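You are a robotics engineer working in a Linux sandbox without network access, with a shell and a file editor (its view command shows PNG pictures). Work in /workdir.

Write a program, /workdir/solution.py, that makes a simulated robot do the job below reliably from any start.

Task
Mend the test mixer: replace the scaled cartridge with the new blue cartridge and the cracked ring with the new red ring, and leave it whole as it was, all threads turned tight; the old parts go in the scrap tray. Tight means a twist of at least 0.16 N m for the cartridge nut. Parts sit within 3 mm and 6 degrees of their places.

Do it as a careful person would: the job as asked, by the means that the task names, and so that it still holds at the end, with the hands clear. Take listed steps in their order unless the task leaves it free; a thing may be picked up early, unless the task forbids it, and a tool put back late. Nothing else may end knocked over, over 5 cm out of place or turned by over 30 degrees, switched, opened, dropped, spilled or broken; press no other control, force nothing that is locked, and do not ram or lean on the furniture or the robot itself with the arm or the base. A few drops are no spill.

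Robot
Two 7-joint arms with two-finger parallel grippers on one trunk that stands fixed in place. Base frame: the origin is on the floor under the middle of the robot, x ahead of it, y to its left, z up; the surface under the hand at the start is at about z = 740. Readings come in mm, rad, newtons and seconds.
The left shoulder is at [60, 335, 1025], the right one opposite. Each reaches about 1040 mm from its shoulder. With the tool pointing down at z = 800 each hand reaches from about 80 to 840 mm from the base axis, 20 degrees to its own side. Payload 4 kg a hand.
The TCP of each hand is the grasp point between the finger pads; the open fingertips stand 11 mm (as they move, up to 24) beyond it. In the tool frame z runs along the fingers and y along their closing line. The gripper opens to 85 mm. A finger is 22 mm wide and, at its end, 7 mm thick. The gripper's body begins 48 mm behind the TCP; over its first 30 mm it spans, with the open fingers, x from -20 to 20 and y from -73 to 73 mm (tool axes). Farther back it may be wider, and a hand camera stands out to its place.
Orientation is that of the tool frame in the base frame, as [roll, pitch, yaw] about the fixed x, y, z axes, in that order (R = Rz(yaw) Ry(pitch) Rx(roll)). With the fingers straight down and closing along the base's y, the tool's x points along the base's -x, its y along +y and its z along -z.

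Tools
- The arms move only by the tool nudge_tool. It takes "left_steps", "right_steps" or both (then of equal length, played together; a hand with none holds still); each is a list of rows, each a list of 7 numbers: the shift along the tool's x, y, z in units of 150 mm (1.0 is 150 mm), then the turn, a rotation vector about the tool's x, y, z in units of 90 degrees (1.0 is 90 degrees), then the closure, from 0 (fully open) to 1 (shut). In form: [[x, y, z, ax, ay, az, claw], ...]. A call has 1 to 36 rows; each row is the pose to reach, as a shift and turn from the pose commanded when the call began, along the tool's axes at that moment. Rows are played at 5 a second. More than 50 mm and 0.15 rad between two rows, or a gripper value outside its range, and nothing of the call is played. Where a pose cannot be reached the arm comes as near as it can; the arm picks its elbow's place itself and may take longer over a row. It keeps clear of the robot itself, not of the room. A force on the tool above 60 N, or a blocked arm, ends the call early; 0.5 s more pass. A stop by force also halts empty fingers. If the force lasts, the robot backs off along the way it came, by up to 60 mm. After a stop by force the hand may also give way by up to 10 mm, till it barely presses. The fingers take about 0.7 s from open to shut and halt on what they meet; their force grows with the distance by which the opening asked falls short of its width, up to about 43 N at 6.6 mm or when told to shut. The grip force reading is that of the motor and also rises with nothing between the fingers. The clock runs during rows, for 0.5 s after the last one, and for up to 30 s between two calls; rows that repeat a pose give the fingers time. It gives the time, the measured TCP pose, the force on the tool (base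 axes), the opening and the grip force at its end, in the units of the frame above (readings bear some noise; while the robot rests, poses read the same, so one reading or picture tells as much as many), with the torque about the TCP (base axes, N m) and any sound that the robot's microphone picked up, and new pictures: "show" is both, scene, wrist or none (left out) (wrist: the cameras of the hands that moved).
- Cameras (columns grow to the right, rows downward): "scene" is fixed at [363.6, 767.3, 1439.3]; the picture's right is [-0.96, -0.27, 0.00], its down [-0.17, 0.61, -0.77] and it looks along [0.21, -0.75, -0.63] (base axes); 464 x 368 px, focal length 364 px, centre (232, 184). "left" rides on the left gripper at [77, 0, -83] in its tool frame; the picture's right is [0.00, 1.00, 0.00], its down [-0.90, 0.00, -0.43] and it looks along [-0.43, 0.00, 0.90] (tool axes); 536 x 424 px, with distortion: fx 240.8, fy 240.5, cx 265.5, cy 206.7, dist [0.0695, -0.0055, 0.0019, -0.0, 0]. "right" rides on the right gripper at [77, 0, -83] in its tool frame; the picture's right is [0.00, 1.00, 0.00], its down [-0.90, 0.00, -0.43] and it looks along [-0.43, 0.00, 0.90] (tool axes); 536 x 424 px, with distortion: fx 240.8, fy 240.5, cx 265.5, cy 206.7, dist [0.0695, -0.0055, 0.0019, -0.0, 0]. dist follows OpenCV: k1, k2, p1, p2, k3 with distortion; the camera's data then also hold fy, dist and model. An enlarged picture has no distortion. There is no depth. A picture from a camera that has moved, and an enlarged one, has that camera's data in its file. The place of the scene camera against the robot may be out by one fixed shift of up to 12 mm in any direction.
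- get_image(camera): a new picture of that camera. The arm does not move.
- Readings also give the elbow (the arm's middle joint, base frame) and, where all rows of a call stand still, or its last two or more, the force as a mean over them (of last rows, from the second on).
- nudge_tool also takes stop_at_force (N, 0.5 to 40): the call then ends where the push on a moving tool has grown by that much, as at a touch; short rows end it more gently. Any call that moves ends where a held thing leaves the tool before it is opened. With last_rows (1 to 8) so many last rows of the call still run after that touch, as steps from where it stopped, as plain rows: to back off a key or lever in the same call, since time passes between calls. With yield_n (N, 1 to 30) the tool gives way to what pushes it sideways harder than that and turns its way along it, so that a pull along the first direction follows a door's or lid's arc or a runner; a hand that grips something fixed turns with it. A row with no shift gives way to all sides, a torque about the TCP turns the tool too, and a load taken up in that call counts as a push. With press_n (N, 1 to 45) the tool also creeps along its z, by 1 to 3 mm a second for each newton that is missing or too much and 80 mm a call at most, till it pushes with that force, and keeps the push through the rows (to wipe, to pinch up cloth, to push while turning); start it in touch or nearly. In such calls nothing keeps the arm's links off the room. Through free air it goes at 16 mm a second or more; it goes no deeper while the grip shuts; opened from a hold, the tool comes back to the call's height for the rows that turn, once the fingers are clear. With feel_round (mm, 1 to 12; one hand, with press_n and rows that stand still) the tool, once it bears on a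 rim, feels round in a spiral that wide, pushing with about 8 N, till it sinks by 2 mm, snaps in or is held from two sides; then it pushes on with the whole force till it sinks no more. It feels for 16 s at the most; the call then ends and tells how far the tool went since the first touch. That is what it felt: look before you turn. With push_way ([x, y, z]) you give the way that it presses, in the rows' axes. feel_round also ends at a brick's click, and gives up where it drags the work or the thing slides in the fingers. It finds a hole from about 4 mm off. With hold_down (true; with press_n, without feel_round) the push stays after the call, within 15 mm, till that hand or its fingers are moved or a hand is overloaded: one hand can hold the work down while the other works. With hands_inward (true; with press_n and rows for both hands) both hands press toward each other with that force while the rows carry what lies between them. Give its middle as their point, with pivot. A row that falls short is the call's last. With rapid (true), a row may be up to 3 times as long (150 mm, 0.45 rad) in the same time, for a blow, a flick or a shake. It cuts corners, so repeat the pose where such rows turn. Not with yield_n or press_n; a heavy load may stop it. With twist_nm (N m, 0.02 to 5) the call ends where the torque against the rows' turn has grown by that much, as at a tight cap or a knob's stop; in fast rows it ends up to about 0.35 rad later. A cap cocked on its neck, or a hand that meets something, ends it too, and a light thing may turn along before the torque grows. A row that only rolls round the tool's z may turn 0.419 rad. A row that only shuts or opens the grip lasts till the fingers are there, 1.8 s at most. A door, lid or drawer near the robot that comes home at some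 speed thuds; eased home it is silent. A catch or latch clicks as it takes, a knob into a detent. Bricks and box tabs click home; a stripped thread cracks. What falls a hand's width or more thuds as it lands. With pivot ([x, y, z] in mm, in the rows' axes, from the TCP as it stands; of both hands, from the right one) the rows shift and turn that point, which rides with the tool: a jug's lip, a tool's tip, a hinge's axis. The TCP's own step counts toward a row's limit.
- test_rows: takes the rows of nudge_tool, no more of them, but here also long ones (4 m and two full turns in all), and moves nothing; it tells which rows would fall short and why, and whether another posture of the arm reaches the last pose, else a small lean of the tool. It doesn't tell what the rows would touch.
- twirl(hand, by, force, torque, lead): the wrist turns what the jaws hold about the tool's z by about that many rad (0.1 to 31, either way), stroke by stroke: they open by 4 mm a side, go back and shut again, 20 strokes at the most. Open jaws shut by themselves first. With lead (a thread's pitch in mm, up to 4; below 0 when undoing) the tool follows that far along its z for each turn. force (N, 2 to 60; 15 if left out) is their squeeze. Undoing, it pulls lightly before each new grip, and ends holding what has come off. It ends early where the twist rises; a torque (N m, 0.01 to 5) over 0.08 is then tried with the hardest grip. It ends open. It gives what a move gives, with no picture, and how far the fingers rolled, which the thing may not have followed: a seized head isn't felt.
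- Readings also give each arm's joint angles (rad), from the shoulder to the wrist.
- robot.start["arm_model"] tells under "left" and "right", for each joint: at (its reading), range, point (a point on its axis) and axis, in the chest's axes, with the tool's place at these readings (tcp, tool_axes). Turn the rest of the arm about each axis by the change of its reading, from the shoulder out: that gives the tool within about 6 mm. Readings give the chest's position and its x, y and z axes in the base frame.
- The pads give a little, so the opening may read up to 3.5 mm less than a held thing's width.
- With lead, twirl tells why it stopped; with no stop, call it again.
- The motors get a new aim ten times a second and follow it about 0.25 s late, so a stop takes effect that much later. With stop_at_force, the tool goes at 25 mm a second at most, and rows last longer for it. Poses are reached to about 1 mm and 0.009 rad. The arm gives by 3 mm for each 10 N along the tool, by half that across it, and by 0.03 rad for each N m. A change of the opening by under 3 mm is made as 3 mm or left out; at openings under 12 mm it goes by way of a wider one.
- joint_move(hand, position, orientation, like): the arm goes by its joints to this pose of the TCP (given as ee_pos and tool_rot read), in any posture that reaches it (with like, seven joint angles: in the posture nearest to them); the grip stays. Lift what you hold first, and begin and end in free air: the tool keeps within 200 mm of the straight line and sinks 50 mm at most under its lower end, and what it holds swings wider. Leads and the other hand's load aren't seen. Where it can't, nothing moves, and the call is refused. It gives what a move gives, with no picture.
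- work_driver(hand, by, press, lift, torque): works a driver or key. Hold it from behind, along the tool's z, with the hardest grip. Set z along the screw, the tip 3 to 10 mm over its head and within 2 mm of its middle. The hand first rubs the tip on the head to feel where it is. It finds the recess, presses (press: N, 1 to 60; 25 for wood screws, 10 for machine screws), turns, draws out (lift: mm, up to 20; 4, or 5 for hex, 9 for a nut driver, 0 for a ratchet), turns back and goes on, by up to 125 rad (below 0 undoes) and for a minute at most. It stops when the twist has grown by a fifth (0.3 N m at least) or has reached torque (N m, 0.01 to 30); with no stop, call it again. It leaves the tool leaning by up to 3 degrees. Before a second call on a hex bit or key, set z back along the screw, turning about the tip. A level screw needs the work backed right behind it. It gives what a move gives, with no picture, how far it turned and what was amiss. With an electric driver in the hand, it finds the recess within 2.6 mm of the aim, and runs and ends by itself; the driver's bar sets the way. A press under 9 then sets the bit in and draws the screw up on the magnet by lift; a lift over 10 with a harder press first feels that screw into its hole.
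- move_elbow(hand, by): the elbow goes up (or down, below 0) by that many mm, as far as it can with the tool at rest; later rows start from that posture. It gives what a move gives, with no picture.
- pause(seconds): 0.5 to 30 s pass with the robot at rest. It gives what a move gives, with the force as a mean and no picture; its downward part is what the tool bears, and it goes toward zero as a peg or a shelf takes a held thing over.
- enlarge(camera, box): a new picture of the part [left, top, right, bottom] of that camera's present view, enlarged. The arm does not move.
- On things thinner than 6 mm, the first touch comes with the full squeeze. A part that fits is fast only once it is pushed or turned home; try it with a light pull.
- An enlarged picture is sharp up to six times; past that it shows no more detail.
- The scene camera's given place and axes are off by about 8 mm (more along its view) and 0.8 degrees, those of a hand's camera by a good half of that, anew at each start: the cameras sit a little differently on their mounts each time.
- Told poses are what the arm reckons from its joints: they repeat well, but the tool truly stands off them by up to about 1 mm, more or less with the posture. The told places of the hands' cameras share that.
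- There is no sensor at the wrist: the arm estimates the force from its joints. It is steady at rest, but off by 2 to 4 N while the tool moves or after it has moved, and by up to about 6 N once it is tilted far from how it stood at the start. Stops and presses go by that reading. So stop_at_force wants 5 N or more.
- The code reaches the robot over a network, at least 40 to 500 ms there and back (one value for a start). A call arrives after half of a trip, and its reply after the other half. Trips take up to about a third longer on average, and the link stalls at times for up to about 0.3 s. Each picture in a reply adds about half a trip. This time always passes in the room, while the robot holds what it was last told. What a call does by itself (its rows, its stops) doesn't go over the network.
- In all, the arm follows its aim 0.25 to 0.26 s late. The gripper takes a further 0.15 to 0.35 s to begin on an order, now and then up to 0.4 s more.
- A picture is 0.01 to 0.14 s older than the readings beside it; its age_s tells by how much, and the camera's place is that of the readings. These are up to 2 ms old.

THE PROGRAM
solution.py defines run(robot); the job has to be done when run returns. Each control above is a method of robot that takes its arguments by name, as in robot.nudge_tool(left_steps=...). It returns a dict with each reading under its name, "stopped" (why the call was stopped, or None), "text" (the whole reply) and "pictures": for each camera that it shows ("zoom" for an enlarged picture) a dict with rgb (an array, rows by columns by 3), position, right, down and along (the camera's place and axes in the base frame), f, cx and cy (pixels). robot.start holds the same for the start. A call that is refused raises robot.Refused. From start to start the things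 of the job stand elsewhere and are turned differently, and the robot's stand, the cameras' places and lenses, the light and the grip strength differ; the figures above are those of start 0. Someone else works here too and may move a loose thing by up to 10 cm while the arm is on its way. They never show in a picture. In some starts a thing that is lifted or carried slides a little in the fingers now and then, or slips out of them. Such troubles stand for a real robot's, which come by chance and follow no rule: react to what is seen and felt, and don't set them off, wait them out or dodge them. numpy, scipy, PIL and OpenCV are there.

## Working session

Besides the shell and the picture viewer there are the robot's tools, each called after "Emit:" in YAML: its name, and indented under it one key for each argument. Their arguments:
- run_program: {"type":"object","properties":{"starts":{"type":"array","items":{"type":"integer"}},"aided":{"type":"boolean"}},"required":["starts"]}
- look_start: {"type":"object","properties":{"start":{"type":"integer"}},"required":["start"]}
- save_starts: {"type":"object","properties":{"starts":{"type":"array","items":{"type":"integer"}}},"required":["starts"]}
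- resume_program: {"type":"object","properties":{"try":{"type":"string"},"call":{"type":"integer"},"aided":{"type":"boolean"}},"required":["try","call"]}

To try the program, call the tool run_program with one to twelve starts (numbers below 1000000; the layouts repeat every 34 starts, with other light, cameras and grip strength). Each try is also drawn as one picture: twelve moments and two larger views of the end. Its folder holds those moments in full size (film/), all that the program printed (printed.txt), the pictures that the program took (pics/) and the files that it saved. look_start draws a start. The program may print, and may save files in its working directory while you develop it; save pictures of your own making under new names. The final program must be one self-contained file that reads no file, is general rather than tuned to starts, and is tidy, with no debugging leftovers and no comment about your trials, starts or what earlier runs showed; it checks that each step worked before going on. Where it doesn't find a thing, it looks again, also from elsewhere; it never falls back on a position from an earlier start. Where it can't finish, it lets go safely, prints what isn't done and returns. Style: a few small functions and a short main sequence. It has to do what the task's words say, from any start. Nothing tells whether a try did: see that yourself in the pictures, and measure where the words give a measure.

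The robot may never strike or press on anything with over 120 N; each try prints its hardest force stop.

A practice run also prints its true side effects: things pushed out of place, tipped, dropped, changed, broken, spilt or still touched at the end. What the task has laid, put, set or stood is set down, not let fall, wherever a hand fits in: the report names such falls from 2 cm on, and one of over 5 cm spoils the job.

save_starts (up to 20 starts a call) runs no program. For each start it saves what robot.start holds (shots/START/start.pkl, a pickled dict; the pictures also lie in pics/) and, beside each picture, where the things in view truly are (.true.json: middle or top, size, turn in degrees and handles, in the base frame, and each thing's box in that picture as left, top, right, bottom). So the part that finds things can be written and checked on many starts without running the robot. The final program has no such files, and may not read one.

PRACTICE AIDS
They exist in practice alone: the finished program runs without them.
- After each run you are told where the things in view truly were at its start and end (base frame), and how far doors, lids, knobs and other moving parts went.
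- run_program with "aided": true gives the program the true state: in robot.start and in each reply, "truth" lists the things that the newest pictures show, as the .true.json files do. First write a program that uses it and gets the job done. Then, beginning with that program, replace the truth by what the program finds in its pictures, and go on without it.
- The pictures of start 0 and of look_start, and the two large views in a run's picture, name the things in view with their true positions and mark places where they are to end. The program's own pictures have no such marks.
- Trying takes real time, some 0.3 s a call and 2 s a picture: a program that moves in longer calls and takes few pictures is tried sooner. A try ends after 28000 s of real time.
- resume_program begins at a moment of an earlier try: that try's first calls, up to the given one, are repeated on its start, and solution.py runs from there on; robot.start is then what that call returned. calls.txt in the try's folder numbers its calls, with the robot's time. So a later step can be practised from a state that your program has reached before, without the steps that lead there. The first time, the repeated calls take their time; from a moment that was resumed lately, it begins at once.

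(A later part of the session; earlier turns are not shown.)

```bash
cd /workdir && cat dev/p3_hand.py dev/p4_bench.py
```

```text
# ---------------------------------------------------------------- the hands

WRIST, UPPER_ARM, FOREARM, REACH = 309.5, 420.0, 315.0, 726.0
FULL_WIDTH = 85.0


def hand_points(width):
    """Points on the hand's outside at an opening, in the tool frame."""
    half, tip = width / 2, fingertip(width)
    side = np.vstack([lattice([-11, -4, 4, 11], [half, half + 7], [tip]),
                      lattice([-11, 0, 11], [half + 14], [tip - 15]),
                      lattice([-20, 0, 20], [half + 10, half + 22, half + 34], [tip - 40]),
                      lattice([-22, 0, 22], [5, 25, 50, 75], [-46]),
                      lattice([-58, -40, -20, 0, 20, 40], [0, 25, 45], [-65, -120, -180]),
                      lattice([60, 80, 100], [0, 26], [-70, -120]),
                      lattice([60, 84], [25, 48], [-106, -180])])
    return np.vstack([side, side * [1, -1, 1]])


class Hand:
    """One arm with its gripper and camera.

    Its orientations are told by a tilt (a rotation vector from straight down) and a roll (0 with
    the camera toward the shoulder). The last joint lets the roll run from about 0 to a full turn.
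    """

    def __init__(self, robot, side):
        self.robot, self.side, self.sign = robot, side, {"right": 1, "left": -1}[side]
        self.shoulder = np.array([60.0, -335.0 * self.sign, 1025.0])
        self.lens = robot.start["pictures"][side]
        self.gains = table_gains(self.lens["rgb"])
        self.error = np.zeros(6)  # of the camera's mount: shift and turn
        self.opening, self.part, self.grip = FULL_WIDTH, None, None  # grip: the held part's pose in the tool frame
        self.heard = ""
        self.read(robot.start)
        self.mount = compose(invert(self.pose), camera_pose(self.lens))

    def read(self, reply, asked=None):
        rotation = Rotation.from_euler("xyz", reply[f"{self.side}_tool_rot"])
        self.pose = Pose(np.array(reply[f"{self.side}_ee_pos"], float), rotation.as_matrix())
        self.width = reply[f"{self.side}_gripper_width"]
        self.last_joint = reply[f"{self.side}_joint angles"][-1]
        self.stopped = reply["stopped"] or ""
        self.heard += str(reply.get("heard", ""))
        self.aim = self.pose  # the pose that the arm was last told to take, as far as it is known
        if asked and not self.stopped and gap(asked, self.pose)[0] < 2 and gap(asked, self.pose)[1] < 0.02:
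            slack = Rotation.from_matrix(self.pose.R @ asked.R.T).as_rotvec()
            self.aim = Pose(asked.p + 0.3 * (self.pose.p - asked.p), turn(0.3 * slack) @ asked.R)

    def posed(self, position, tilt, roll):
        yaw = heading(position - self.shoulder) - self.sign * roll
        return Pose(np.asarray(position, float), turn(tilt) @ yawed(yaw) @ DOWN)

    def angles(self, tool):
        """The tilt and roll of a pose of the tool."""
        axis = np.array([tool.R[1, 2], -tool.R[0, 2], 0.0])
        tilt = axis / max(np.linalg.norm(axis), 1e-9) * (np.pi - slant(tool))
        yaw = heading(turn(-tilt) @ -tool.R[:, 0])
        return tilt, self.sign * (heading(tool.p - self.shoulder) - yaw) % (2 * np.pi)

    def stretch(self, tool):
        """The way from the shoulder to the wrist."""
        return tool.p - WRIST * tool.R[:, 2] - self.shoulder

    def strain(self, tool):
        """How awkward a pose of the tool is; infinite where the arm can't take it."""
        way = self.stretch(tool)
        length = np.linalg.norm(way)
        tilt, roll = self.angles(tool)
        if not 300 < length <= REACH or not 0.28 < roll < 2 * np.pi - 0.28:
            return np.inf
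        bend = np.arccos((length ** 2 + FOREARM ** 2 - UPPER_ARM ** 2) / (2 * length * FOREARM))
        rise, bearing = np.arcsin(way[2] / length) - bend, heading(way)
        forearm = [np.cos(rise) * np.cos(bearing), np.cos(rise) * np.sin(bearing), np.sin(rise)]
        if np.arccos(forearm @ tool.R[:, 2]) > 2.0:
            return np.inf
        return 6 * np.linalg.norm(tilt) + 0.1 * abs(roll - 0.7) + length / REACH

    def within_reach(self, tool):
        """A pose of the tool, leant toward the shoulder as far as the arm's length asks for."""
        axis = np.cross(tool.p - self.shoulder, UP)
        for _ in range(80):
            if np.linalg.norm(self.stretch(tool)) > REACH:
                tool = Pose(tool.p, turn(0.01 * axis / np.linalg.norm(axis)) @ tool.R)
        return tool

    def path(self, goal, step):
        """Poses from the tool's own to a goal, rolling the way that the last joint allows."""
        (tilt, roll), (goal_tilt, goal_roll) = self.angles(self.aim), self.angles(goal)
        roll = nearest_angle(roll, np.pi - self.last_joint)
        if gap(self.aim, goal)[1] < 0.3:
            goal_roll = nearest_angle(goal_roll, roll)
        elif not 0.25 < goal_roll < 2 * np.pi - 0.25:
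            goal_roll = nearest_angle(goal_roll, np.clip(roll, 1, 2 * np.pi - 1))
        start, end = np.r_[self.aim.p, tilt, roll], np.r_[goal.p, goal_tilt, goal_roll]
        for count in itertools.count(max(1, int(np.ceil(np.linalg.norm(goal.p - self.aim.p) / step)))):
            poses = [self.within_reach(self.posed(s[:3], s[3:6], s[6])) for s in np.linspace(start, end, count + 1)[1:]]
            if count > 70 or all(gap(a, b)[1] < 0.13 for a, b in zip([self.aim] + poses, poses)):
                return poses

    def play(self, poses, **options):
        """Play poses as rows; tells whether the call ended early."""
        steps = [compose(invert(self.aim), pose) for pose in poses]
        rows = [[*(step.p / 150).tolist(), *(Rotation.from_matrix(step.R).as_rotvec() / (np.pi / 2)).tolist(),
                 float(1 - self.opening / FULL_WIDTH)] for step in steps]
        self.read(self.robot.nudge_tool(**{f"{self.side}_steps": rows}, **options), poses[-1])
        if self.part and ("held thing" in self.stopped or self.width < 2 * self.part.radius - 8):
            self.lose()
        return bool(self.stopped)

    def lose(self):
        part, self.part = self.part, None
        part.pose, part.lost = compose(self.pose, self.grip), True
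        raise Trouble(f"the {part.name} slipped out of the fingers")

    def glide(self, goal, step=40.0):
        """Go to a pose through free air."""
        for _ in range(2):
            poses = self.path(goal, step)
            for first in range(0, len(poses), 22):
                if self.play(poses[first:first + 22] + poses[-1:] * (first + 22 >= len(poses))):
                    raise Trouble(f"the {self.side} arm was stopped: {self.stopped}")
            if gap(self.pose, poses[-1])[0] < 5:
                return
        if gap(self.pose, poses[-1])[0] > 12:
            raise Trouble(f"the {self.side} arm fell short")

    def settle(self, goal):
        """Go to a pose nearby as exactly as the arm can."""
        for _ in range(2):
            shift, angle = gap(self.pose, goal)
            if shift > 0.8 or angle > 0.008:
                self.glide(goal, 15)

    def feel(self, goal, force=7.0):
        """Go slowly to a pose nearby; tells whether a touch ended the move."""
        return self.play(self.path(goal, max(2.5, gap(self.pose, goal)[0] / 30)), stop_at_force=force)

    def press(self, force, **options):
        """Push straight down with a force."""
        if not self.play([self.aim] * 6, press_n=force, push_way=(self.pose.R.T @ -UP).tolist(), **options):
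            self.play([lifted(self.aim, 0.65 * force)])  # the arm's aim has crept down by that much

    def set_opening(self, width):
        self.opening = min(width, FULL_WIDTH)
        self.play([self.aim] * 2)

    def roll_to(self, last_joint):
        """Turn about the tool's z till the last joint stands at an angle; returns by how much."""
        by = self.sign * (self.last_joint - last_joint)
        for _ in range(2):
            turns = np.linspace(0, by / 2, int(abs(by) / 0.76) + 2)[1:]
            if self.play([Pose(self.aim.p, self.aim.R @ yawed(angle)) for angle in turns]):
                raise Trouble(f"the {self.side} hand was stopped: {self.stopped}")
        return by

    def twirl(self, **options):
        """Turn what the jaws hold; returns how far the fingers rolled."""
        reply = self.robot.twirl(hand=self.side, **options)
        self.read(reply)
        return reply["fingers rolled"]

    def look(self, point=None, radius=0.0):
        """A view of a point and what lies within a radius of it; without one, the camera's whole view."""
        size = np.array(self.lens["rgb"].shape[1::-1], float)
        half, middle = size / 2, size / 2
        if point is not None:
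            d = place(invert(compose(self.pose, self.mount)), point) - self.error[:3]
            flat = d[:2] / max(d[2], 1.0)
            k1, k2 = self.lens.get("dist", (0, 0))[:2]
            bent = flat * (1 + k1 * (flat @ flat) + k2 * (flat @ flat) ** 2)
            half = size / size[1] * np.clip(self.lens["f"] * radius / max(d[2], 1.0), 36, size[1] / 2)
            middle = np.clip(self.lens["f"] * bent + [self.lens["cx"], self.lens["cy"]], half, size - half)
        reply = self.robot.enlarge(camera=self.side, box=[int(x) for x in np.r_[middle - half, middle + half]])
        return View(reply["pictures"]["zoom"], self)


# ---------------------------------------------------------------- the bench

PLAY = 20.0  # by which the fingers open wider than a part
LEANS = (0.0, 0.08, -0.08, 0.16, -0.16, 0.24, -0.24, 0.32, -0.32, 0.4, -0.4)
TUMBLES = [sign * lean for lean in (0.6, 0.75, 0.9, 1.3, 1.57, 1.85, 2.2, 2.35, 2.5) for sign in (1, -1)]
Plan = namedtuple("Plan", "hand grip start end")
CELL, CORNER, CELLS = 2.5, np.array([100.0, -800.0]), (420, 640)  # the map of the table


def tool_for(pose, grip):
    return compose(pose, invert(grip))


def cells(points):
    """The map's row and column for some points."""
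    return np.clip(np.round((points[..., :2] - CORNER) / CELL), 0, np.array(CELLS) - 1).astype(np.int32)


def distance_to(mask):
    return np.minimum(cv2.distanceTransform((~mask).astype(np.uint8), cv2.DIST_L2, 5), 1000) * CELL


def widened(heights, by):
    size = 2 * round(by / CELL) + 1
    return cv2.dilate(heights, cv2.getStructuringElement(cv2.MORPH_ELLIPSE, (size, size)))


def height_map(solids):
    heights = np.zeros(CELLS, np.float32)
    for solid in sorted(solids, key=lambda points: points[:, 2].max()):
        cv2.fillConvexPoly(heights, cv2.convexHull(cells(solid)[:, ::-1].copy()), solid[:, 2].max())
    return heights


def depth_in(heights, points):
    """How far the deepest of some points lies under a map of heights."""
    return (heights[tuple(cells(points).T)] - points[:, 2]).max()


class Bench:
    """What is known of the table and the things on it, and the ways of the hands between them."""

    def __init__(self, robot):
        self.hands = [Hand(robot, "right"), Hand(robot, "left")]
        self.body, self.tray, self.nut, self.shroud, self.lever = Body(), Tray(), nut(), shroud(), Lever()
        self.old_cartridge, self.new_cartridge = cartridge("scaled cartridge", "tan"), cartridge("blue cartridge", "blue")
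        self.old_ring, self.new_ring = ring("cracked ring", "brass"), ring("red ring", "red")
        self.things = [self.body, self.old_cartridge, self.new_cartridge, self.nut, self.old_ring, self.new_ring,
                       self.shroud, self.lever, self.tray]
        self.grid = lattice(np.arange(CELLS[0]), np.arange(CELLS[1]), [0]).reshape(*CELLS, 3) * CELL + [*CORNER, TABLE]
        self.seen, self.bare = np.zeros(CELLS, bool), np.zeros(CELLS, bool)
        self.ground = np.full(CELLS, TABLE, np.float32)

    def set_mixer(self, lever):
        """Place the whole mixer by its lever's pose."""
        self.body.pose = lifted(lever, -self.lever.seat)
        for part in (self.old_cartridge, self.nut, self.old_ring, self.shroud, self.lever):
            part.pose = self.seat_of(part)

    def seat_of(self, part):
        return lifted(self.body.pose, part.seat)

    def chart(self, view):
        """Note where the table is bare. What hides a large part of it, as the card does, counts as a steep ramp."""
        shown = view.shows(self.grid)
        self.seen |= shown
        self.bare |= shown & (view.sample(view.mask("green"), self.grid) > 0.5)
        hidden = ~self.bare & (self.grid[..., 0] > 400)
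        bulky = hidden & self.seen & (distance_to(self.seen & (distance_to(~hidden) > 110)) < 150)
        self.ground = (TABLE + bulky * np.minimum(2 * CELL * np.cumsum(bulky, 0), 280)).astype(np.float32)

    def heights(self, without=()):
        """A map of how high things stand on the table."""
        gone = [*without] + [hand.part for hand in self.hands]
        return np.maximum(self.ground, height_map(place(thing.pose, solid) for thing in self.things for solid in thing.solids
                                                  if thing.pose and not thing.lost and thing not in gone))

    def floors(self):
        """The map's points on what a part can come to rest on: the table, the mixer's plate and the tray."""
        floors = height_map(place(thing.pose, thing.floor) for thing in (self.body, self.tray) if thing.pose)
        return np.dstack([self.grid[..., :2], np.maximum(floors, TABLE)])

    def on_mixer(self, pose):
        return apart(pose, self.body.pose) < 30 and pose.p[2] > self.body.pose.p[2] - 10

    def in_tray(self, part):
        return (np.abs(place(compose(invert(self.tray.pose), part.pose), part.middle)) < [55, 50, 35]).all()

    def rise(self, part, pose):
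        """How far a part goes straight up from a pose before it is free."""
        return part.clear - part.seat if self.on_mixer(pose) else 40.0

    def stances(self, hand, part, grips, spots):
        """For each grip, the best way to hold a part at one of some poses: its cost, and that pose."""
        fitted = [thing for thing in self.things[1:] if thing.pose and self.on_mixer(thing.pose) and self.on_mixer(spots[0])]
        heights = self.heights(without=[part] + fitted)
        margins = [(widened(heights, margin), price) for margin, price in ((2, np.inf), (8, 3), (16, 1), (28, 0.3))]
        points, rise = hand_points(2 * part.radius + PLAY), self.rise(part, spots[0])
        for grip in grips:
            best = np.inf, None
            for spot in spots:
                tool = tool_for(spot, grip)
                cost = (hand.strain(tool) + hand.strain(lifted(tool, rise))) / 2
                if cost < best[0]:
                    cost += sum(price for margin, price in margins if depth_in(margin, place(tool, points)) > 1.5)
                    best = min(best, (cost, spot), key=lambda option: option[0])
            yield best

    def plan(self, part, goals, hands=None):
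        """The best hand and grip to take a part to one of some poses, and the tool's pose at both ends; or None."""
        screwing = part is self.nut and (self.on_mixer(part.pose) or self.on_mixer(goals[0]))
        grips = list(part.grips(TUMBLES if slant(part.pose) > 0.5 else [0.0] if screwing else LEANS))
        options = []
        for hand in hands or self.hands:
            starts, ends = (self.stances(hand, part, grips, poses) for poses in (part.turns(part.pose), goals))
            options += [(first + last, hand, grip, start, end) for grip, (first, start), (last, end) in zip(grips, starts, ends)]
        cost, hand, grip, start, end = min(options, key=lambda option: option[0])
        return Plan(hand, grip, tool_for(start, grip), tool_for(end, grip)) if cost < np.inf else None

    def travel(self, hand, goal):
        """Go up, across and down to a pose, clear of all things; the other hand makes room first."""
        for other in self.hands:
            home = other.posed([330, -430 * other.sign, 1080], np.zeros(3), 0.7)
            if other is not hand and apart(other.pose, home) > 30:
                self.cross(other, home)
        self.cross(hand, hand.within_reach(goal))

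    def cross(self, hand, goal):
        points = np.vstack([hand_points(hand.width)] + [place(hand.grip, solid) for solid in (hand.part.solids if hand.part else ())])
        heights = np.maximum(widened(self.heights(), 20) + 12, TABLE + 78)
        level = max(tool.p[2] + depth_in(heights, place(tool, points)) for tool in [hand.pose] + hand.path(goal, 12))
        if level > hand.pose.p[2] + 3:
            hand.glide(lifted(hand.aim, level - hand.aim.p[2]))
        if level > goal.p[2] + 3:
            hand.glide(lifted(goal, level - goal.p[2]))
        hand.glide(goal)

    def free_poses(self, hand, part, lying=False):
        """Good poses for a part on the bare table: with room round them, near the mixer, and handy for a hand."""
        room = distance_to(~self.bare | (self.heights() > TABLE + 1))[::8, ::8]
        room -= max(np.hypot(*solid[:, :2].T).max() for solid in part.solids)
        spots = self.grid[::8, ::8][room > 20]
        worth = (np.minimum(room[room > 20], 90) - 0.15 * np.linalg.norm(spots - self.body.pose.p, axis=-1)
                 - 0.5 * np.maximum(np.abs(np.linalg.norm((spots - hand.shoulder)[:, :2], axis=-1) - 500) - 100, 0))
        spots = spots[np.argsort(-worth)[:40:8]]
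        if not len(spots):
            raise Trouble(f"there is no room for the {part.name}")
        if lying:
            return [pose for spot in spots for angle in (-1.6, -0.8, 0.8, 1.6)
                    for pose in spun(part.resting(spot, on_side(heading(hand.shoulder - spot) + angle)), 2)]
        return [pose for spot in spots for pose in spun(Pose(spot, np.eye(3)), 12)]
```

```bash
cd /workdir && cat dev/p5_job.py
```

```text
# ---------------------------------------------------------------- finding things

VANTAGES = [(400, -200), (690, -200), (690, 200), (400, 200), (760, 0), (560, -450), (560, 450), (520, 0), (780, -380)]


def look_at(hand, thing, pose, margin=14):
    return hand.look(place(pose, UP * thing.height / 2), np.hypot(thing.radius, thing.height / 2) + margin)


def sight(hand, thing, guess, spread=STANDING, axes=np.eye(3)):
    """A close look at a thing: its pose near a guess, or None."""
    score, pose = recognise(look_at(hand, thing, guess), thing, [guess], spread, axes)
    return pose if score > 0.42 else None


def lever_pose(dots):
    R = yawed(heading(dots[1] - dots[0]) - np.pi / 2)
    return Pose(dots.mean(0) - R @ Lever.DOTS.mean(0), R)


def vantage(bench, spot):
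    """Bring a hand's camera over a spot of the table; a hand that holds something does so itself."""
    hand = min(bench.hands, key=lambda h: (h.part is None, np.linalg.norm(h.shoulder[:2] - spot)))
    way = spot - hand.shoulder[:2]
    bench.travel(hand, hand.posed([*(spot + 30 * way / np.linalg.norm(way)), 1060], np.zeros(3), 0.4))
    return hand


def find_lever(bench):
    """The rough pose of the lever on the mixer."""
    top = TABLE + Body.SHOULDER + bench.lever.seat + bench.lever.height
    for hand, x in itertools.product(bench.hands * 2, (560, 480)):
        bench.travel(hand, hand.posed([x, -120 * hand.sign, 1130], np.zeros(3), 0.4))
        for y in (0, -200 * hand.sign):
            for dots in hand.look(np.array([x + 80, y, top]), 150).dot_pairs(top):
                if sight(hand, bench.lever, lever_pose(dots), (3, 3, 10, 0.01, 0.01, 0.1)):
                    return lever_pose(dots)
    raise Trouble("the mixer is not to be seen")


def calibrate(bench, hand):
    """Work out the error of a camera's mount from views of the lever's dots all round; returns the dots."""
    dots, sightings = place(bench.lever.pose, Lever.DOTS), []
    across = np.cross(dots[0] - hand.shoulder, UP)
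    for lean, roll, offset in [(0.15, 0.5, (0, 0, 75)), (0.3, 1.7, (30, 45, 110)), (0.15, 3.2, (20, -20, 75)),
                               (0.8, 3.0, (10, 30, 130)), (0.75, 1.6, (20, 0, 135)), (0.7, 0.5, (40, 0, 110))]:
        R = hand.posed(dots[0], lean * across / np.linalg.norm(across), roll).R
        bench.travel(hand, Pose(dots.mean(0) - R @ offset, R))
        view = hand.look(dots.mean(0), 45)
        pairs = [pair for pair in view.dot_pairs(dots[0, 2]) if np.linalg.norm(pair - dots) < 55]
        sightings += [(view, view.project(pair)) for pair in pairs[:1]]
    if len(sightings) < 5:
        raise Trouble(f"the {hand.side} camera does not see the lever's dots")

    def misses(x):
        result = [x[:3] / 20, x[3:6] / 0.02]
        for view, pixels in sightings:
            d = place(invert(corrected(view.told, x[:6])), x[6:].reshape(2, 3))
            result.append((d[:, :2] - (pixels - view.centre) / view.f * d[:, 2:]).ravel())
        return np.concatenate(result)

    solved = least_squares(misses, np.r_[np.zeros(6), dots.ravel()], x_scale="jac", loss="soft_l1", f_scale=0.5)
    if np.median(np.abs(solved.fun)) > 0.5:
        raise Trouble(f"the views of the {hand.side} camera do not agree")
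    hand.error = solved.x[:6]
    return solved.x[6:].reshape(2, 3)


def pick_out(bench, hand, view, thing):
    """Look closer wherever a view shows something like a thing; tells whether it was found."""
    spots, size = bench.floors(), 2 * round(thing.radius / CELL) + 1
    coloured = view.sample(view.mask(thing.colour) * (1 - view.mask("green")), spots + thing.middle)
    coloured = cv2.blur(coloured, (size, size)) > 0.35
    possible = (coloured & (distance_to(~view.shows(spots + thing.middle)) > min(thing.radius, 25))
                & (bench.ground < TABLE + 20) & (distance_to(bench.bare) < 110) & (spots[..., 0] < 920))
    places = likely_poses(view, thing, spots[possible])
    if thing.pose and thing is not bench.tray and apart(thing.pose, bench.body.pose) < 150:
        places.append([lifted(bench.body.pose, z) for z in np.linspace(thing.seat, thing.mouth, 3)])
    matches = [(0.0, None)]
    for guesses in places:
        close = look_at(hand, thing, guesses[0], 25)
        if thing is bench.lever:
            guesses = [lever_pose(dots) for guess in guesses for dots in close.dot_pairs(guess.p[2] + thing.height)]
        matches.append(recognise(close, thing, guesses, (3, 3, 1.5, 0.005, 0.005, 0.12)))
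    score, pose = max(matches, key=lambda option: option[0])
    if score > 0.48:
        thing.pose, thing.lost = pose, False
    return score > 0.48


def search(bench, thing):
    """Look for a thing from above, first where it was last, then from all over the table."""
    last = (thing.pose or bench.body.pose).p[:2]
    for spot in [last] + sorted(np.array(VANTAGES, float), key=lambda spot: np.linalg.norm(spot - last)):
        hand = vantage(bench, np.clip(spot, [330, -600], [790, 600]))
        if pick_out(bench, hand, hand.look(), thing):
            return
    raise Trouble(f"the {thing.name} is not to be seen")


def survey(bench):
    """Find the mixer, set the cameras right, map the table, and find the tray and the new parts."""
    bench.set_mixer(find_lever(bench))
    bench.set_mixer(lever_pose(np.mean([calibrate(bench, hand) for hand in bench.hands], 0)))
    wanted = [bench.tray, bench.new_cartridge, bench.new_ring]
    for spot in np.array(VANTAGES[3::-1], float):
        hand = vantage(bench, spot)
        view = hand.look()
        bench.chart(view)
        wanted = [thing for thing in wanted if not pick_out(bench, hand, view, thing)]
    for thing in wanted:
        search(bench, thing)


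# ---------------------------------------------------------------- handling parts

def hover(bench, hand, part, tool):
    """Bring the open hand over a part."""
    hand.opening = min(2 * part.radius + PLAY, FULL_WIDTH)
    bench.travel(hand, lifted(tool, max(part.height + 25, 70) - part.tips))


def reach_for(bench, part, goals, hands):
    """Bring the open fingers round a part, wherever it turns out to be; returns the hand."""
    for _ in range(4):
        plan = bench.plan(part, goals, hands)
        if not plan:
            raise Trouble(f"no hand can take the {part.name} where it has to go")
        hand, expected = plan.hand, part.pose
        hover(bench, hand, part, plan.start)
        seen = sight(hand, part, expected)
        if not seen:
            part.lost = True
            search(bench, part)
            continue
        part.pose = seen
        if gap(seen, expected)[0] > 6 or seen.R[:, 2] @ expected.R[:, 2] < np.cos(0.08):
            continue
        tool = Pose(plan.start.p + place(seen, part.middle) - place(expected, part.middle), plan.start.R)
        hand.settle(lifted(tool, min(part.height - part.tips + 6, 40)))
        blocked = hand.feel(tool) and gap(hand.pose, tool)[0] > 3
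        last = None if blocked else sight(hand, part, seen, (3, 3, 1, 0.005, 0.005, 0.03))
        if last and apart(last, seen) < 5:
            shift = (place(last, part.middle) - place(seen, part.middle)) * [1, 1, 0]
            part.pose = Pose(seen.p + shift, seen.R)
            hand.settle(Pose(tool.p + shift, tool.R))
            return hand
    raise Trouble(f"the fingers do not get round the {part.name}")


def unscrew(hand, nut):
    """Undo the gripped nut, stroke by stroke, till a light pull brings it up."""
    start, turned = hand.aim.p, 0.0
    while turned < 40:
        turned -= hand.roll_to(2.8 * hand.sign)
        if turned > 19 and not hand.feel(lifted(hand.aim, 8), 12):
            return
        hand.set_opening(2 * nut.radius + 9)
        hand.glide(Pose(start + UP * min(PITCH * turned / (2 * np.pi), 5), hand.aim.R))
        hand.roll_to(-2.8 * hand.sign)
        hand.set_opening(0)
    raise Trouble("the cartridge nut does not come off")


def take(bench, part, goals, hands=None):
    """Grip a part so that it can go to one of some poses, and lift it free; returns the hand."""
    hand = reach_for(bench, part, goals, hands)
    hand.set_opening(0)
    if abs(hand.width - 2 * part.radius) > 3.5:
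        raise Trouble(f"the fingers missed the {part.name}")
    p, R = compose(invert(hand.pose), part.pose)
    squared = turn(np.cross(R[:, 2], R[:, 2] * [1, 0, 1])) @ R  # the pads bring the part's axis between them
    free = lifted(hand.aim, bench.rise(part, part.pose))
    if part is bench.nut and bench.on_mixer(part.pose):
        unscrew(hand, part)
    hand.part, hand.grip = part, Pose(p * [1, 0, 1], squared)
    hand.glide(Pose(free.p, hand.aim.R), 8)
    return hand


def bring_over(bench, hand, goals, height):
    """Carry the held part to a height over one of some poses, and see how it sits in the fingers.

    Returns that pose, and whether the part showed; hand.grip is brought up to date.
    """
    (cost, goal), = bench.stances(hand, hand.part, [hand.grip], goals)
    if cost == np.inf:
        raise Trouble(f"the {hand.part.name} can't be brought to its place in this grip")
    bench.travel(hand, lifted(tool_for(goal, hand.grip), height))
    pinch = place(hand.grip, hand.part.middle)
    for swing in (0, 0.3, -0.3, 0.6, -0.6):
        R = turn([0, swing, 0])
        seen = sight(hand, hand.part, compose(hand.pose, compose(Pose(pinch - R @ pinch, R), hand.grip)), HELD, hand.pose.R)
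        if seen:
            hand.grip = compose(invert(hand.pose), seen)
            break
    return goal, bool(seen)


def let_go(hand, part, expected):
    """Open the fingers, draw them up and see that a part is about where it should be."""
    hand.part, part.pose, part.lost = None, expected, True
    hand.set_opening(2 * part.radius + 14)
    hand.glide(lifted(hand.aim, part.height - part.tips + 26), 15)
    seen = sight(hand, part, expected)
    if not seen:
        raise Trouble(f"the {part.name} is not where it was set")
    part.pose, part.lost = seen, False


def set_down(bench, hand, goal):
    """Lower the held part till it rests at a pose, and let go."""
    tool = tool_for(goal, hand.grip)
    for _ in range(3):
        if not hand.feel(lifted(tool, -8)) or hand.pose.p[2] < tool.p[2] + 5:
            return let_go(hand, hand.part, lifted(goal, 0))
    bench.bare[np.linalg.norm(bench.grid - goal.p, axis=-1) < 50] = False
    raise Trouble(f"something is in the way under the {hand.part.name}")


def put_down(bench, hand, goals):
    set_down(bench, hand, bring_over(bench, hand, goals, 72)[0])


def lay_aside(bench, part):
    """Stand a part upright on the bare table; one that has tumbled may first have to lie another way."""
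    for _ in range(4):
        goals = [pose for hand in bench.hands for pose in bench.free_poses(hand, part)]
        if slant(part.pose) > 0.5 and not bench.plan(part, goals):
            goals = [pose for hand in bench.hands for pose in bench.free_poses(hand, part, lying=True)]
        put_down(bench, take(bench, part, goals), goals)
        if slant(part.pose) < 0.1:
            return
    raise Trouble(f"the {part.name} does not come to stand")


def take_off(bench, part):
    if bench.on_mixer(part.pose) or slant(part.pose) > 0.1:
        lay_aside(bench, part)


def tray_poses(bench, part):
    """The poses for an old part in the tray, away from the other one."""
    spots = [Pose(place(bench.tray.pose, [x, 0, bench.tray.floor[0, 2]]), np.eye(3)) for x in (-25, 25)]
    other = bench.old_ring if part is bench.old_cartridge else bench.old_cartridge
    if bench.in_tray(other):
        spots = [max(spots, key=lambda spot: apart(spot, other.pose))]
    return [pose for spot in spots for pose in spun(spot)]


def scrap(bench, part):
    """Stand an old part in the tray."""
    tray = bench.tray
    if slant(part.pose) > 0.1 or not bench.plan(part, tray_poses(bench, part)):
        lay_aside(bench, part)
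    hand = take(bench, part, tray_poses(bench, part))
    for _ in range(3):
        goal, _ = bring_over(bench, hand, tray_poses(bench, part), 60)
        before, contents = tray.pose, [old for old in (bench.old_ring, bench.old_cartridge) if bench.in_tray(old)]
        seen = sight(hand, tray, before)
        if seen and apart(seen, before) < 8:
            return set_down(bench, hand, goal)
        search(bench, tray)
        for old in contents:
            old.pose = compose(tray.pose, compose(invert(before), old.pose))
    raise Trouble("the scrap tray does not stay in one place")


def push_home(hand, tool):
    """Lower the held part into its fit, feeling for it where it bears on a rim, and push it home."""
    part, hand.heard = hand.part, ""
    entry = part.mouth - part.seat
    if hand.feel(lifted(tool, entry + 3)) and hand.pose.p[2] > tool.p[2] + entry + 6:
        raise Trouble(f"the {part.name} meets something over the mixer")
    hand.settle(lifted(tool, entry + 3))
    hand.feel(lifted(tool, -3), 8)
    if hand.pose.p[2] > tool.p[2] + entry - 3:
        hand.press(max(part.push, 10), feel_round=4)
    if part.push:
        hand.press(part.push)


def tighten(hand, seat):
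    """Turn the held nut, which lies on its thread, till a fresh try turns it no further."""
    nut, hand.part = hand.part, None
    nut.pose = compose(hand.pose, hand.grip)
    hand.set_opening(2 * nut.radius + 8)
    level = nut.pose.p[2] + nut.tips + fingertip(2 * nut.radius)
    hand.settle(hand.posed(np.r_[seat.p[:2], level], np.zeros(3), hand.angles(hand.pose)[1]))
    rolls = []
    for _ in range(5):
        rolls.append(hand.twirl(by=28.0, force=25, lead=PITCH, torque=TIGHT))
        if "torque asked" in hand.stopped and rolls[-1] < 0.6:
            break
    if "torque asked" not in hand.stopped or sum(rolls) < 12:
        raise Trouble("the cartridge nut does not screw down tight")


def fit(bench, part, below):
    """Fit a part to the mixer, on top of another, and see that it sits right."""
    take_off(bench, part)
    if not bench.plan(part, part.turns(bench.seat_of(part))):
        lay_aside(bench, part)
    plan = bench.plan(part, part.turns(bench.seat_of(part)))
    if not plan:
        raise Trouble(f"no hand can take the {part.name} to the mixer")
    hand, height = plan.hand, part.clear - part.seat
    hand.opening = FULL_WIDTH
    bench.travel(hand, lifted(plan.end, height + 25 - part.tips))
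    base = sight(hand, below, bench.seat_of(below), (2.5, 2.5, 1.5, 0.003, 0.003, 0))
    if not base or gap(base, bench.seat_of(below))[0] > 5:
        raise Trouble(f"the {below.name} does not show where it should be")
    seats = part.turns(Pose(base.p + UP * (part.seat - below.seat), bench.body.pose.R))
    seat, showed = bring_over(bench, take(bench, part, seats, [hand]), seats, height)
    if not showed:
        raise Trouble(f"the {part.name} does not sit in the fingers as it should")
    hand.settle(lifted(tool_for(seat, hand.grip), height))
    push_home(hand, tool_for(seat, hand.grip))
    if part is bench.nut:
        tighten(hand, seat)
    let_go(hand, part, seat)
    shift, angle = gap(part.pose, seat)
    if shift > 3 or slant(part.pose) > 0.07 or (part is bench.lever and angle > 0.08):
        raise Trouble(f"the {part.name} does not sit right")
    if part in (bench.shroud, bench.lever) and "snap" not in hand.heard:
        raise Trouble(f"the {part.name} did not snap home")


def check_tray(bench):
    """See that both old parts are still in the tray."""
    for thing in (bench.tray, bench.old_ring, bench.old_cartridge):
        search(bench, thing)
        if thing is not bench.tray and not bench.in_tray(thing):
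            scrap(bench, thing)


# ---------------------------------------------------------------- the job

def empty_hands(bench):
    """Set what a hand holds on the table, and open a hand that is shut."""
    for hand in bench.hands:
        if hand.part:
            hand.glide(lifted(hand.aim, bench.rise(hand.part, compose(hand.pose, hand.grip))), 8)
            put_down(bench, hand, bench.free_poses(hand, hand.part) + bench.free_poses(hand, hand.part, lying=True))
        elif hand.opening == 0:
            hand.set_opening(hand.width + 12)


def attempt(robot, bench, step, *things):
    """Do a step of the job, starting it over where it goes wrong; tells whether it got done."""
    for _ in range(TRIES):
        try:
            empty_hands(bench)
            for thing in things:
                if thing.lost:
                    search(bench, thing)
            step(bench, *things)
            return True
        except (Trouble, robot.Refused) as trouble:
            print(f"Trouble: {trouble}.")
    return False


def withdraw(bench):
    for hand in bench.hands:
        hand.glide(lifted(hand.aim, max(0, 1020 - hand.pose.p[2])))


def run(robot):
    bench = Bench(robot)
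    steps = [("find everything", survey),
             ("take the lever off", take_off, bench.lever),
             ("take the shroud off", take_off, bench.shroud),
             ("put the cracked ring in the tray", scrap, bench.old_ring),
             ("take the nut off", take_off, bench.nut),
             ("put the scaled cartridge in the tray", scrap, bench.old_cartridge),
             ("fit the blue cartridge", fit, bench.new_cartridge, bench.body),
             ("screw the nut tight", fit, bench.nut, bench.new_cartridge),
             ("fit the red ring", fit, bench.new_ring, bench.nut),
             ("fit the shroud", fit, bench.shroud, bench.nut),
             ("fit the lever", fit, bench.lever, bench.shroud),
             ("see that the old parts are in the tray", check_tray)]
    while steps and attempt(robot, bench, *steps[0][1:]):
        steps.pop(0)
    attempt(robot, bench, withdraw)
    print("Not done: " + "; ".join(step[0] for step in steps) if steps else "The mixer is mended.")
```

```bash
cd /workdir && cat dev/harness.py dev/vw.py dev/x3.py && ls runs/018_start17 && grep -n "TROUBLE\|step\|STEP" runs/018_start17/log.txt | head -40
```

```text
# ================================================================ dev harness
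import pickle, time, traceback, sys
np.set_printoptions(suppress=True, precision=2, linewidth=220)
LOG = {"f": None, "truth": {}, "clock": 0.0, "n": 0, "views": [], "calls": 0}
NAMES = {"lever": "mixer lever", "shroud": "tap shroud"}

def log(*a):
    print(f"[{LOG['calls']:3d} {LOG['clock']:6.1f}]", *a, file=LOG["f"], flush=True)

def true_foot(name):
    t = LOG["truth"].get(NAMES.get(name, name))
    if not t: return None
    c = np.array(t["centre"], float)
    if name == "lever":
        a = np.radians(t["yaw"] - 90); c[:2] -= 34.5 * np.array([np.cos(a), np.sin(a)])
    return np.r_[c[:2], t["foot_top_z"][0], t["tilt"], t["yaw"]]

class Proxy:
    def __init__(s, robot):
        s._r, s.start, s.Refused = robot, robot.start, robot.Refused
        s._note(robot.start)
    def _note(s, r):
        for t in r.get("truth") or []:
            if "centre" in t: LOG["truth"][t["name"]] = t
        LOG["clock"] = r.get("clock", LOG["clock"])
    def __getattr__(s, name):
        def call(**kw):
            r = getattr(s._r, name)(**kw); LOG["calls"] += 1
            s._note(r)
            if name != "enlarge":
                side = kw.get("hand") or ("left" if "left_steps" in kw else "right")
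                rows = kw.get(side + "_steps")
                opts = {k: v for k, v in kw.items() if not k.endswith("steps") and k not in ("push_way", "hand")}
                g = lambda k: np.array(r[f"{side}_{k}"])
                log("   ", name[:5], side[0], len(rows) if rows else "", opts or "", "p", g("ee_pos"), "F", g("wrist_force"), "Tz %.2f" % g("ft_torque")[2], "w", g("gripper_width"), "j", np.round(g("joint angles"), 1), ("STOP " + r["stopped"][:100]) if r["stopped"] else "")
                extra = [l for l in r["text"].split("\n") if not any(l.startswith(x) for x in ("left_", "right_", "clock", "chest", "truth", "left joints", "right joints"))]
                if name == "twirl" or "feel_round" in kw or "sound" in r["text"] or "heard" in r["text"]: log("      TEXT", " | ".join(extra)[:300], "KEY" if "heard" in r else "")
            return r
        return call

def traced(name, before=None):
    f = globals()[name]
    def g(*a, **k):
        log(name, *[getattr(x, "name", getattr(x, "side", "")) for x in a if hasattr(x, "name") or hasattr(x, "side")])
        return f(*a, **k)
    globals()[name] = g
for _n in ("survey", "calibrate", "search", "lay_aside", "scrap", "fit", "take", "bring_over", "set_down", "push_home", "let_go", "tighten", "unscrew", "pick_out", "check_tray"):
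    if _n in globals(): traced(_n)

_look = Hand.look
def _look2(self, *a):
    v = _look(self, *a); LOG["n"] += 1; v.n = LOG["n"]; v.side = self.side
    LOG["views"].append(dict(n=v.n, side=self.side, png=cv2.imencode(".png", np.clip(v.rgb / self.gains + .5, 0, 255).astype(np.uint8))[1], gains=self.gains, f=v.f, centre=v.centre,
        told=tuple(v.told), error=self.error.copy(), tool=tuple(v.tool), width=v.width, load=v.load.name if v.load else None, grip=tuple(v.grip) if v.grip else None,
        truth=dict(LOG["truth"]), fits=[], clock=LOG["clock"]))
    return v
Hand.look = _look2

_match, _recognise = match, recognise
def match(view, part, guess, spread, axes):
    s, p = _match(view, part, guess, spread, axes)
    view.scores = getattr(view, "scores", []) + [(s, p, guess, spread)]
    return s, p
def recognise(view, part, guesses, spread=STANDING, axes=np.eye(3)):
    view.scores = []; t0 = time.process_time()
    s, p = _recognise(view, part, guesses, spread, axes)
    if p is None: log("  see", view.n, part.name, "nothing", len(guesses)); return s, p
    _, _, g, sp = [m for m in view.scores if m[1] is p][0]
    t = true_foot(part.name)
    log("  see", view.n, view.side[0], part.name, "ASKEW" if sp is ASKEW else "", "score %.2f" % s, "(" + " ".join("%.2f" % m[0] for m in view.scores) + ")", "p", p.p, "axis", p.R[:, 2], "yaw %.1f" % np.degrees(heading(p.R[:, 0])), "moved", p.p - g.p,
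        *(("ERR", (p.p if t[3] < 3 else place(p, UP * part.height / 2)) - (t[:3] if t[3] < 3 else np.array(LOG["truth"][NAMES.get(part.name, part.name)]["centre"])), "true tilt/yaw", t[3:]) if t is not None else ()), "%.1fs" % (time.process_time() - t0))
    LOG["views"][view.n - 1]["fits"].append(dict(name=part.name, ok=s > 0.42, score=s, pose=tuple(p), guess=tuple(g), spread=spread, axes=axes, true=t))
    return s, p

_plan = Bench.plan
def _plan2(self, part, *a):
    t0 = time.process_time(); p = _plan(self, part, *a)
    if not p: log("  plan", part.name, "NONE"); return p
    log("  plan", part.name, p.hand.side, "lean %.2f" % np.arctan2(-p.grip.R[0, 2], -p.grip.R[2, 2]), "rolls %.2f %.2f" % (p.hand.angles(p.start)[1], p.hand.angles(p.end)[1]), p.start.p, p.end.p, "%.1fs" % (time.process_time() - t0))
    return p
Bench.plan = _plan2
_init = Bench.__init__
def _init2(self, robot):
    _init(self, robot); LOG["bench"] = self
Bench.__init__ = _init2
_tinit = Trouble.__init__
def _tinit2(self, *a):
    _tinit(self, *a); log("TROUBLE", *a)
Trouble.__init__ = _tinit2

_run = run
def run(robot):
    LOG["f"] = open("log.txt", "w"); t0 = time.time()
    try:
        _run(Proxy(robot))
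    except Exception:
        traceback.print_exc(file=LOG["f"]); print(traceback.format_exc()[-700:])
    b = LOG["bench"]
    log("END errors", *[np.r_[h.error[:3], np.degrees(h.error[3:])] for h in b.hands], "body", b.body.pose and b.body.pose.p, "real %.0f s" % (time.time() - t0), "pics", LOG["n"])
    pickle.dump(LOG["views"], open("views.pkl", "wb"))
    h = np.clip((b.heights() - TABLE), 0, 255).astype(np.uint8)
    cv2.imwrite("map.png", np.dstack([h, b.bare * 90 + h // 2, (~b.seen) * 120 + h // 2]).astype(np.uint8)[::-1, ::-1])
import pickle,sys,glob,time,types
exec(''.join(open(f).read() for f in sorted(glob.glob('/workdir/dev/p[1-5]_*.py'))))
from PIL import Image
np.set_printoptions(suppress=True,precision=2,linewidth=220)
def parts():
    return {p.name:p for p in [Body(),Tray(),nut(),shroud(),Lever(),cartridge("scaled cartridge","tan"),cartridge("blue cartridge","blue"),ring("cracked ring","brass"),ring("red ring","red")]}
PARTS=parts()
_c={}
def load(run):
    if run not in _c: _c[run]=pickle.load(open(f'/workdir/runs/{run}/views.pkl','rb'))
    return _c[run]
def mk(d,error=None):
    h=types.SimpleNamespace(gains=d['gains'],error=d['error'] if error is None else error,pose=Pose(*d['tool']),width=d['width'],part=PARTS.get(d['load']),grip=Pose(*d['grip']) if d['grip'] else None)
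    R=d['told'][1]
    return View(dict(rgb=cv2.imdecode(d['png'],1),f=d['f'],cx=d['centre'][0],cy=d['centre'][1],position=d['told'][0],right=R[:,0],down=R[:,1],along=R[:,2]),h)
def draw(v,fits,text=''):
    im=np.clip(v.rgb,0,255).astype(np.uint8)
    for name,p,col in fits:
        for u in v.project(place(p,visible_edges(v,PARTS[name],p)[0])): cv2.circle(im,tuple(int(round(x)) for x in u),1,col,-1)
    out=np.zeros((424,536,3),np.uint8); im=im[:424,:536][::-1,::-1]; out[:im.shape[0],:im.shape[1]]=im
    cv2.putText(out,text,(4,16),0,0.55,(255,255,0),2)
    return out
def sheet(ims,cols=4,out='/tmp/a.png',scale=1):
    ims=list(ims)+[np.zeros_like(ims[0])]*(-len(ims)%cols)
    im=np.vstack([np.hstack(ims[i:i+cols]) for i in range(0,len(ims),cols)])
    Image.fromarray(cv2.resize(im,None,fx=scale,fy=scale,interpolation=cv2.INTER_AREA)).save(out)
if __name__=='__main__':
    ims=[]
    for a in sys.argv[1:]:
        if '_' in a: run=a; continue
        d=load(run)[int(a)-1]; v=mk(d)
        ims.append(draw(v,[(f['name'],Pose(*f['pose']),(255,0,255) if f['ok'] else (255,128,0)) for f in d['fits']],f"{run[4:]} {a} "+' '.join('%.2f'%f['score'] for f in d['fits'])))
    sheet(ims,min(4,len(ims)) if len(ims)!=6 else 3)


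def toss(bench, part, rng, where, tilt):
    goals = [pose for hand in bench.hands for pose in bench.free_poses(hand, part)]
    hand = take(bench, part, goals)
    b = bench.body.pose.p
    if where == "mixer":
        if not bench.on_mixer(part.pose):
            bring_over(bench, hand, part.turns(bench.seat_of(part)), part.clear - part.seat)
        hand.glide(lifted(hand.aim, rng.uniform(-10, 25) if part is not bench.new_cartridge else 20))
        hand.glide(Pose(hand.aim.p + np.r_[rng.normal(0, 2, 2), 0], hand.aim.R))
    else:
        if where == "plate":
            a = rng.uniform(0.8, 2.2) * -hand.sign; xy = b[:2] + rng.uniform(52, 85) * np.array([np.cos(a), np.sin(a)])
        elif where == "tray":
            xy = bench.tray.pose.p[:2] + rng.uniform(-50, 50, 2)
        else:
            xy = bench.free_poses(hand, part)[0].p[:2] + rng.uniform(-40, 40, 2)
        a = rng.uniform(0, 6.28)
        bench.travel(hand, hand.posed([*xy, 975 if where == "plate" else 900], tilt * np.array([np.cos(a), np.sin(a), 0]), 0.8))
    hand.set_opening(85)
    log("TOSSED", part.name, where, tilt)
    try: hand.lose()
    except Trouble: pass
    hand.robot.pause(seconds=1)

def _run(robot):
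    bench = Bench(robot)
    seed = int(abs(robot.start["left_ee_pos"][0]) * 10); rng = np.random.default_rng(seed)
    attempt(robot, bench, survey)
    def trial(part, where, tilt):
        try:
            toss(bench, part, rng, where, tilt)
        except Trouble:
            pass
        t0 = LOG["clock"]
        ok = attempt(robot, bench, take_off, part)
        t = true_foot(part.name)
        print(part.name, where, tilt, "OK" if ok else "FAILED", "%.0fs" % (LOG["clock"] - t0), t, "err %.1f" % np.linalg.norm(t[:3] - part.pose.p))
        return ok
    trial(bench.new_cartridge, "table", 0.8)
    if not trial(bench.lever, "mixer" if seed % 2 else "plate", 0): return
    if not trial(bench.shroud, "mixer", 0): return
    trial(bench.shroud, "table" if seed % 4 < 2 else "plate", 0.8 if seed % 4 < 2 else 0)
    if not trial(bench.old_ring, "mixer" if seed % 3 else "plate", 0): return
    if not trial(bench.nut, "plate", 0): return
    trial(bench.nut, "table", 0.8)
    trial(bench.old_cartridge, "plate" if seed % 2 else "tray", 0)
calls.txt
film
film.png
log.txt
map.png
pics
printed.txt
solution.py
views.pkl
156:[138  316.0] TROUBLE the right arm was stopped: stopped in row 10 (right hand): the arm was blocked; the commanded pose is now the measured one
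158:[139  319.6] TROUBLE the right arm was stopped: stopped in row 10 (right hand): the arm was blocked; the commanded pose is now the measured one
160:[140  323.1] TROUBLE the right arm was stopped: stopped in row 10 (right hand): the arm was blocked; the commanded pose is now the measured one
162:[141  326.6] TROUBLE the right arm was stopped: stopped in row 10 (right hand): the arm was blocked; the commanded pose is now the measured one
164:[142  330.1] TROUBLE the right arm was stopped: stopped in row 10 (right hand): the arm was blocked; the commanded pose is now the measured one
166:[143  333.6] TROUBLE the right arm was stopped: stopped in row 10 (right hand): the arm was blocked; the commanded pose is now the measured one
168:[144  337.2] TROUBLE the right arm was stopped: stopped in row 10 (right hand): the arm was blocked; the commanded pose is now the measured one
170:[145  340.8] TROUBLE the right arm was stopped: stopped in row 10 (right hand): the arm was blocked; the commanded pose is now the measured one
```

```bash
cd /workdir && sed -n 125,160p runs/018_start17/log.txt | cut -c1-260; echo; grep -n "TROUBLE" runs/018_start18/log.txt | head
```

```text
[108  235.0]     nudge r 2  p [633.4  -0.6 886. ] F [ 0.1  0.1 -1.1] Tz -0.09 w 58.3 j [ 0.3  1.2 -1.   0.7  0.9  1.5  2.8] 
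[109  236.5]     nudge r 2  p [633.4  -0.6 886.1] F [ 0.1  0.1 -1.1] Tz -0.10 w 58.3 j [ 0.3  1.2 -1.   0.7  0.9  1.5  2.8] 
[110  239.9]     nudge r 8  p [633.6  -0.7 886.3] F [ 1.9  0.7 -0.9] Tz -0.08 w 58.3 j [ 0.8  1.1  0.8  0.8 -0.7  1.5  0.6] 
[111  243.8]     nudge r 8  p [633.7  -1.5 885.5] F [ 2.   0.1 -0.9] Tz 0.15 w 58.3 j [ 0.9  1.2  1.2  0.8 -1.   1.6 -2.1] 
[112  246.2]     nudge r 2  p [630.2   1.7 886.6] F [-6.7  0.7  1.3] Tz -0.02 w 48.2 j [ 0.9  1.2  1.2  0.8 -1.   1.6 -2. ] 
[113  249.2]     nudge r 7  p [630.6   0.6 886.8] F [-7.4 -0.3  0.4] Tz -0.11 w 48.2 j [ 0.4  1.  -0.4  0.8  0.4  1.4 -0.2] 
[114  252.7]     nudge r 7  p [629.7   0.2 886.9] F [-7.7 -3.7  1.3] Tz -0.08 w 48.2 j [ 0.3  1.1 -0.8  0.8  0.7  1.5  2.1] 
[115  254.9]     nudge r 2  p [629.6   0.2 886.9] F [ 1.1 -0.8 -2. ] Tz -0.06 w 58.7 j [ 0.3  1.1 -0.8  0.8  0.7  1.5  2.1] 
[116  256.3]     nudge r 2  p [636.7  -1.8 886.2] F [ 0.6 -0.9 -1.7] Tz 0.07 w 58.7 j [ 0.3  1.1 -0.8  0.7  0.7  1.5  2.1] 
[117  259.3]     nudge r 7  p [636.7  -1.  887.2] F [0.7 2.3 0.6] Tz -0.05 w 59.0 j [ 0.8  1.1  1.1  0.8 -0.9  1.6  0.3] 
[118  262.8]     nudge r 7  p [635.7   0.1 885.8] F [-2.5  1.  -0.4] Tz 0.07 w 59.0 j [ 0.9  1.2  1.3  0.8 -1.2  1.7 -2.1] 
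[119  265.4]     nudge r 2  p [631.1   3.9 887.2] F [-9.4  5.   2.4] Tz 0.10 w 47.5 j [ 0.9  1.2  1.3  0.8 -1.2  1.7 -2.1] 
[120  268.4]     nudge r 7  p [628.4  -0.6 887.2] F [-16.7  -3.9   4.7] Tz 0.01 w 47.5 j [ 0.4  1.  -0.5  0.7  0.5  1.4 -0.3] 
[121  272.0]     nudge r 7  p [632.1  -0.5 887.2] F [-7.2 -0.5  1.9] Tz -0.05 w 47.5 j [ 0.3  1.1 -0.9  0.7  0.8  1.5  2.1] 
[122  274.2]     nudge r 2  p [632.   -0.6 887.2] F [ 1.1 -0.1 -1.1] Tz -0.02 w 58.3 j [ 0.3  1.1 -0.9  0.7  0.8  1.5  2.1] 
[123  275.6]     nudge r 2  p [638.3  -2.3 886.7] F [ 1.2  0.8 -1.1] Tz 0.07 w 58.3 j [ 0.3  1.1 -0.9  0.7  0.8  1.5  2.1] 
[124  277.0]     nudge r 2  p [633.6  -0.  889.2] F [ 1.3  0.6 -0.3] Tz -0.02 w 58.3 j [ 0.3  1.1 -0.9  0.7  0.8  1.5  2.1] 
[125  279.9]     nudge r 7  p [633.3   0.1 889. ] F [ 1.1  0.7 -1.3] Tz 0.10 w 58.3 j [ 0.8  1.   0.8  0.8 -0.6  1.5  0.2] 
[126  283.3]     nudge r 7  p [633.1  -0.6 888.1] F [ 0.9 -0.2  0. ] Tz 0.08 w 58.3 j [ 0.8  1.1  1.1  0.8 -1.   1.6 -2.1] 
[127  285.6]     nudge r 2  p [630.3   2.1 889.6] F [-5.6  0.6  2.2] Tz 0.07 w 48.2 j [ 0.8  1.1  1.1  0.8 -1.   1.6 -2.1] 
[128  288.5]     nudge r 7  p [630.1   0.  889.1] F [-5.2 -2.2  1. ] Tz -0.02 w 48.2 j [ 0.3  1.1 -0.8  0.7  0.7  1.5 -0.3] 
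[129  292.0]     nudge r 7  p [630.   -0.2 889.2] F [-7.6 -2.1  0.1] Tz -0.03 w 48.2 j [ 0.2  1.2 -1.1  0.7  1.   1.6  2. ] 
[130  294.2]     nudge r 2  p [630.   -0.3 889.2] F [ 0.1  0.9 -1.6] Tz -0.01 w 58.7 j [ 0.2  1.2 -1.1  0.7  1.   1.6  2. ] 
[131  295.7]     nudge r 2  p [636.7  -1.3 889.3] F [-0.1  0.1 -1.2] Tz -0.02 w 58.7 j [ 0.2  1.2 -1.1  0.7  1.   1.6  2.1] 
[132  298.7]     nudge r 7  p [636.7  -0.6 889. ] F [ 1.5  1.1 -1.3] Tz 0.01 w 58.7 j [ 0.7  1.   0.5  0.8 -0.4  1.4  0.2] 
[133  302.1]     nudge r 7  p [635.4   0.4 889.1] F [-1.4  0.8 -1.2] Tz -0.07 w 59.0 j [ 0.8  1.1  1.   0.8 -0.9  1.6 -2.1] 
[134  304.3]     nudge r 2  p [630.8   4.1 890.8] F [-11.7   1.4   3. ] Tz 0.07 w 48.2 j [ 0.8  1.1  1.   0.8 -0.9  1.6 -2.1] 
[135  307.3]     nudge r 7  p [628.1  -0.7 890.5] F [-18.   -6.1   5.4] Tz 0.10 w 48.2 j [ 0.3  1.1 -0.6  0.8  0.5  1.5 -0.2] 
[136  310.7]     nudge r 7  p [632.2  -0.3 890.4] F [-8.4 -2.3  3.2] Tz -0.19 w 48.2 j [ 0.3  1.2 -1.   0.7  0.9  1.6  2.1] 
[137  312.5]     nudge r 4 {'stop_at_force': 12} p [632.3  -0.3 890.4] F [-7.  -0.4 -6.7] Tz -0.19 w 48.2 j [ 0.3  1.2 -1.   0.7  0.9  1.6  2.1] 
[138  316.0]     nudge r 10  p [632.4  -0.4 891.1] F [ 2.6  1.8 -0.8] Tz -0.06 w 48.2 j [ 0.3  1.2 -1.   0.6  0.8  1.7  2.2] STOP stopped in row 10 (right hand): the arm was blocked; the commanded pose is now the measured one
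[138  316.0] TROUBLE the right arm was stopped: stopped in row 10 (right hand): the arm was blocked; the commanded pose is now the measured one
[139  319.6]     nudge r 10  p [630.5   0.4 894.4] F [ 1.8  1.8 -1.8] Tz 0.11 w 48.2 j [ 0.4  1.2 -0.9  0.4  0.8  1.8  2.3] STOP stopped in row 10 (right hand): the arm was blocked; the commanded pose is now the measured one
[139  319.6] TROUBLE the right arm was stopped: stopped in row 10 (right hand): the arm was blocked; the commanded pose is now the measured one
[140  323.1]     nudge r 10  p [630.6   0.4 894.8] F [ 4.9  1.1 -5. ] Tz 0.09 w 48.2 j [ 0.4  1.2 -0.9  0.3  0.7  1.8  2.3] STOP stopped in row 10 (right hand): the arm was blocked; the commanded pose is now the measured one
[140  323.1] TROUBLE the right arm was stopped: stopped in row 10 (right hand): the arm was blocked; the commanded pose is now the measured one

223:[190  350.7] TROUBLE the fingers do not get round the blue cartridge
259:[217  394.1] TROUBLE the fingers do not get round the blue cartridge
296:[245  439.1] TROUBLE the fingers do not get round the blue cartridge
333:[273  484.1] TROUBLE the fingers do not get round the blue cartridge
```

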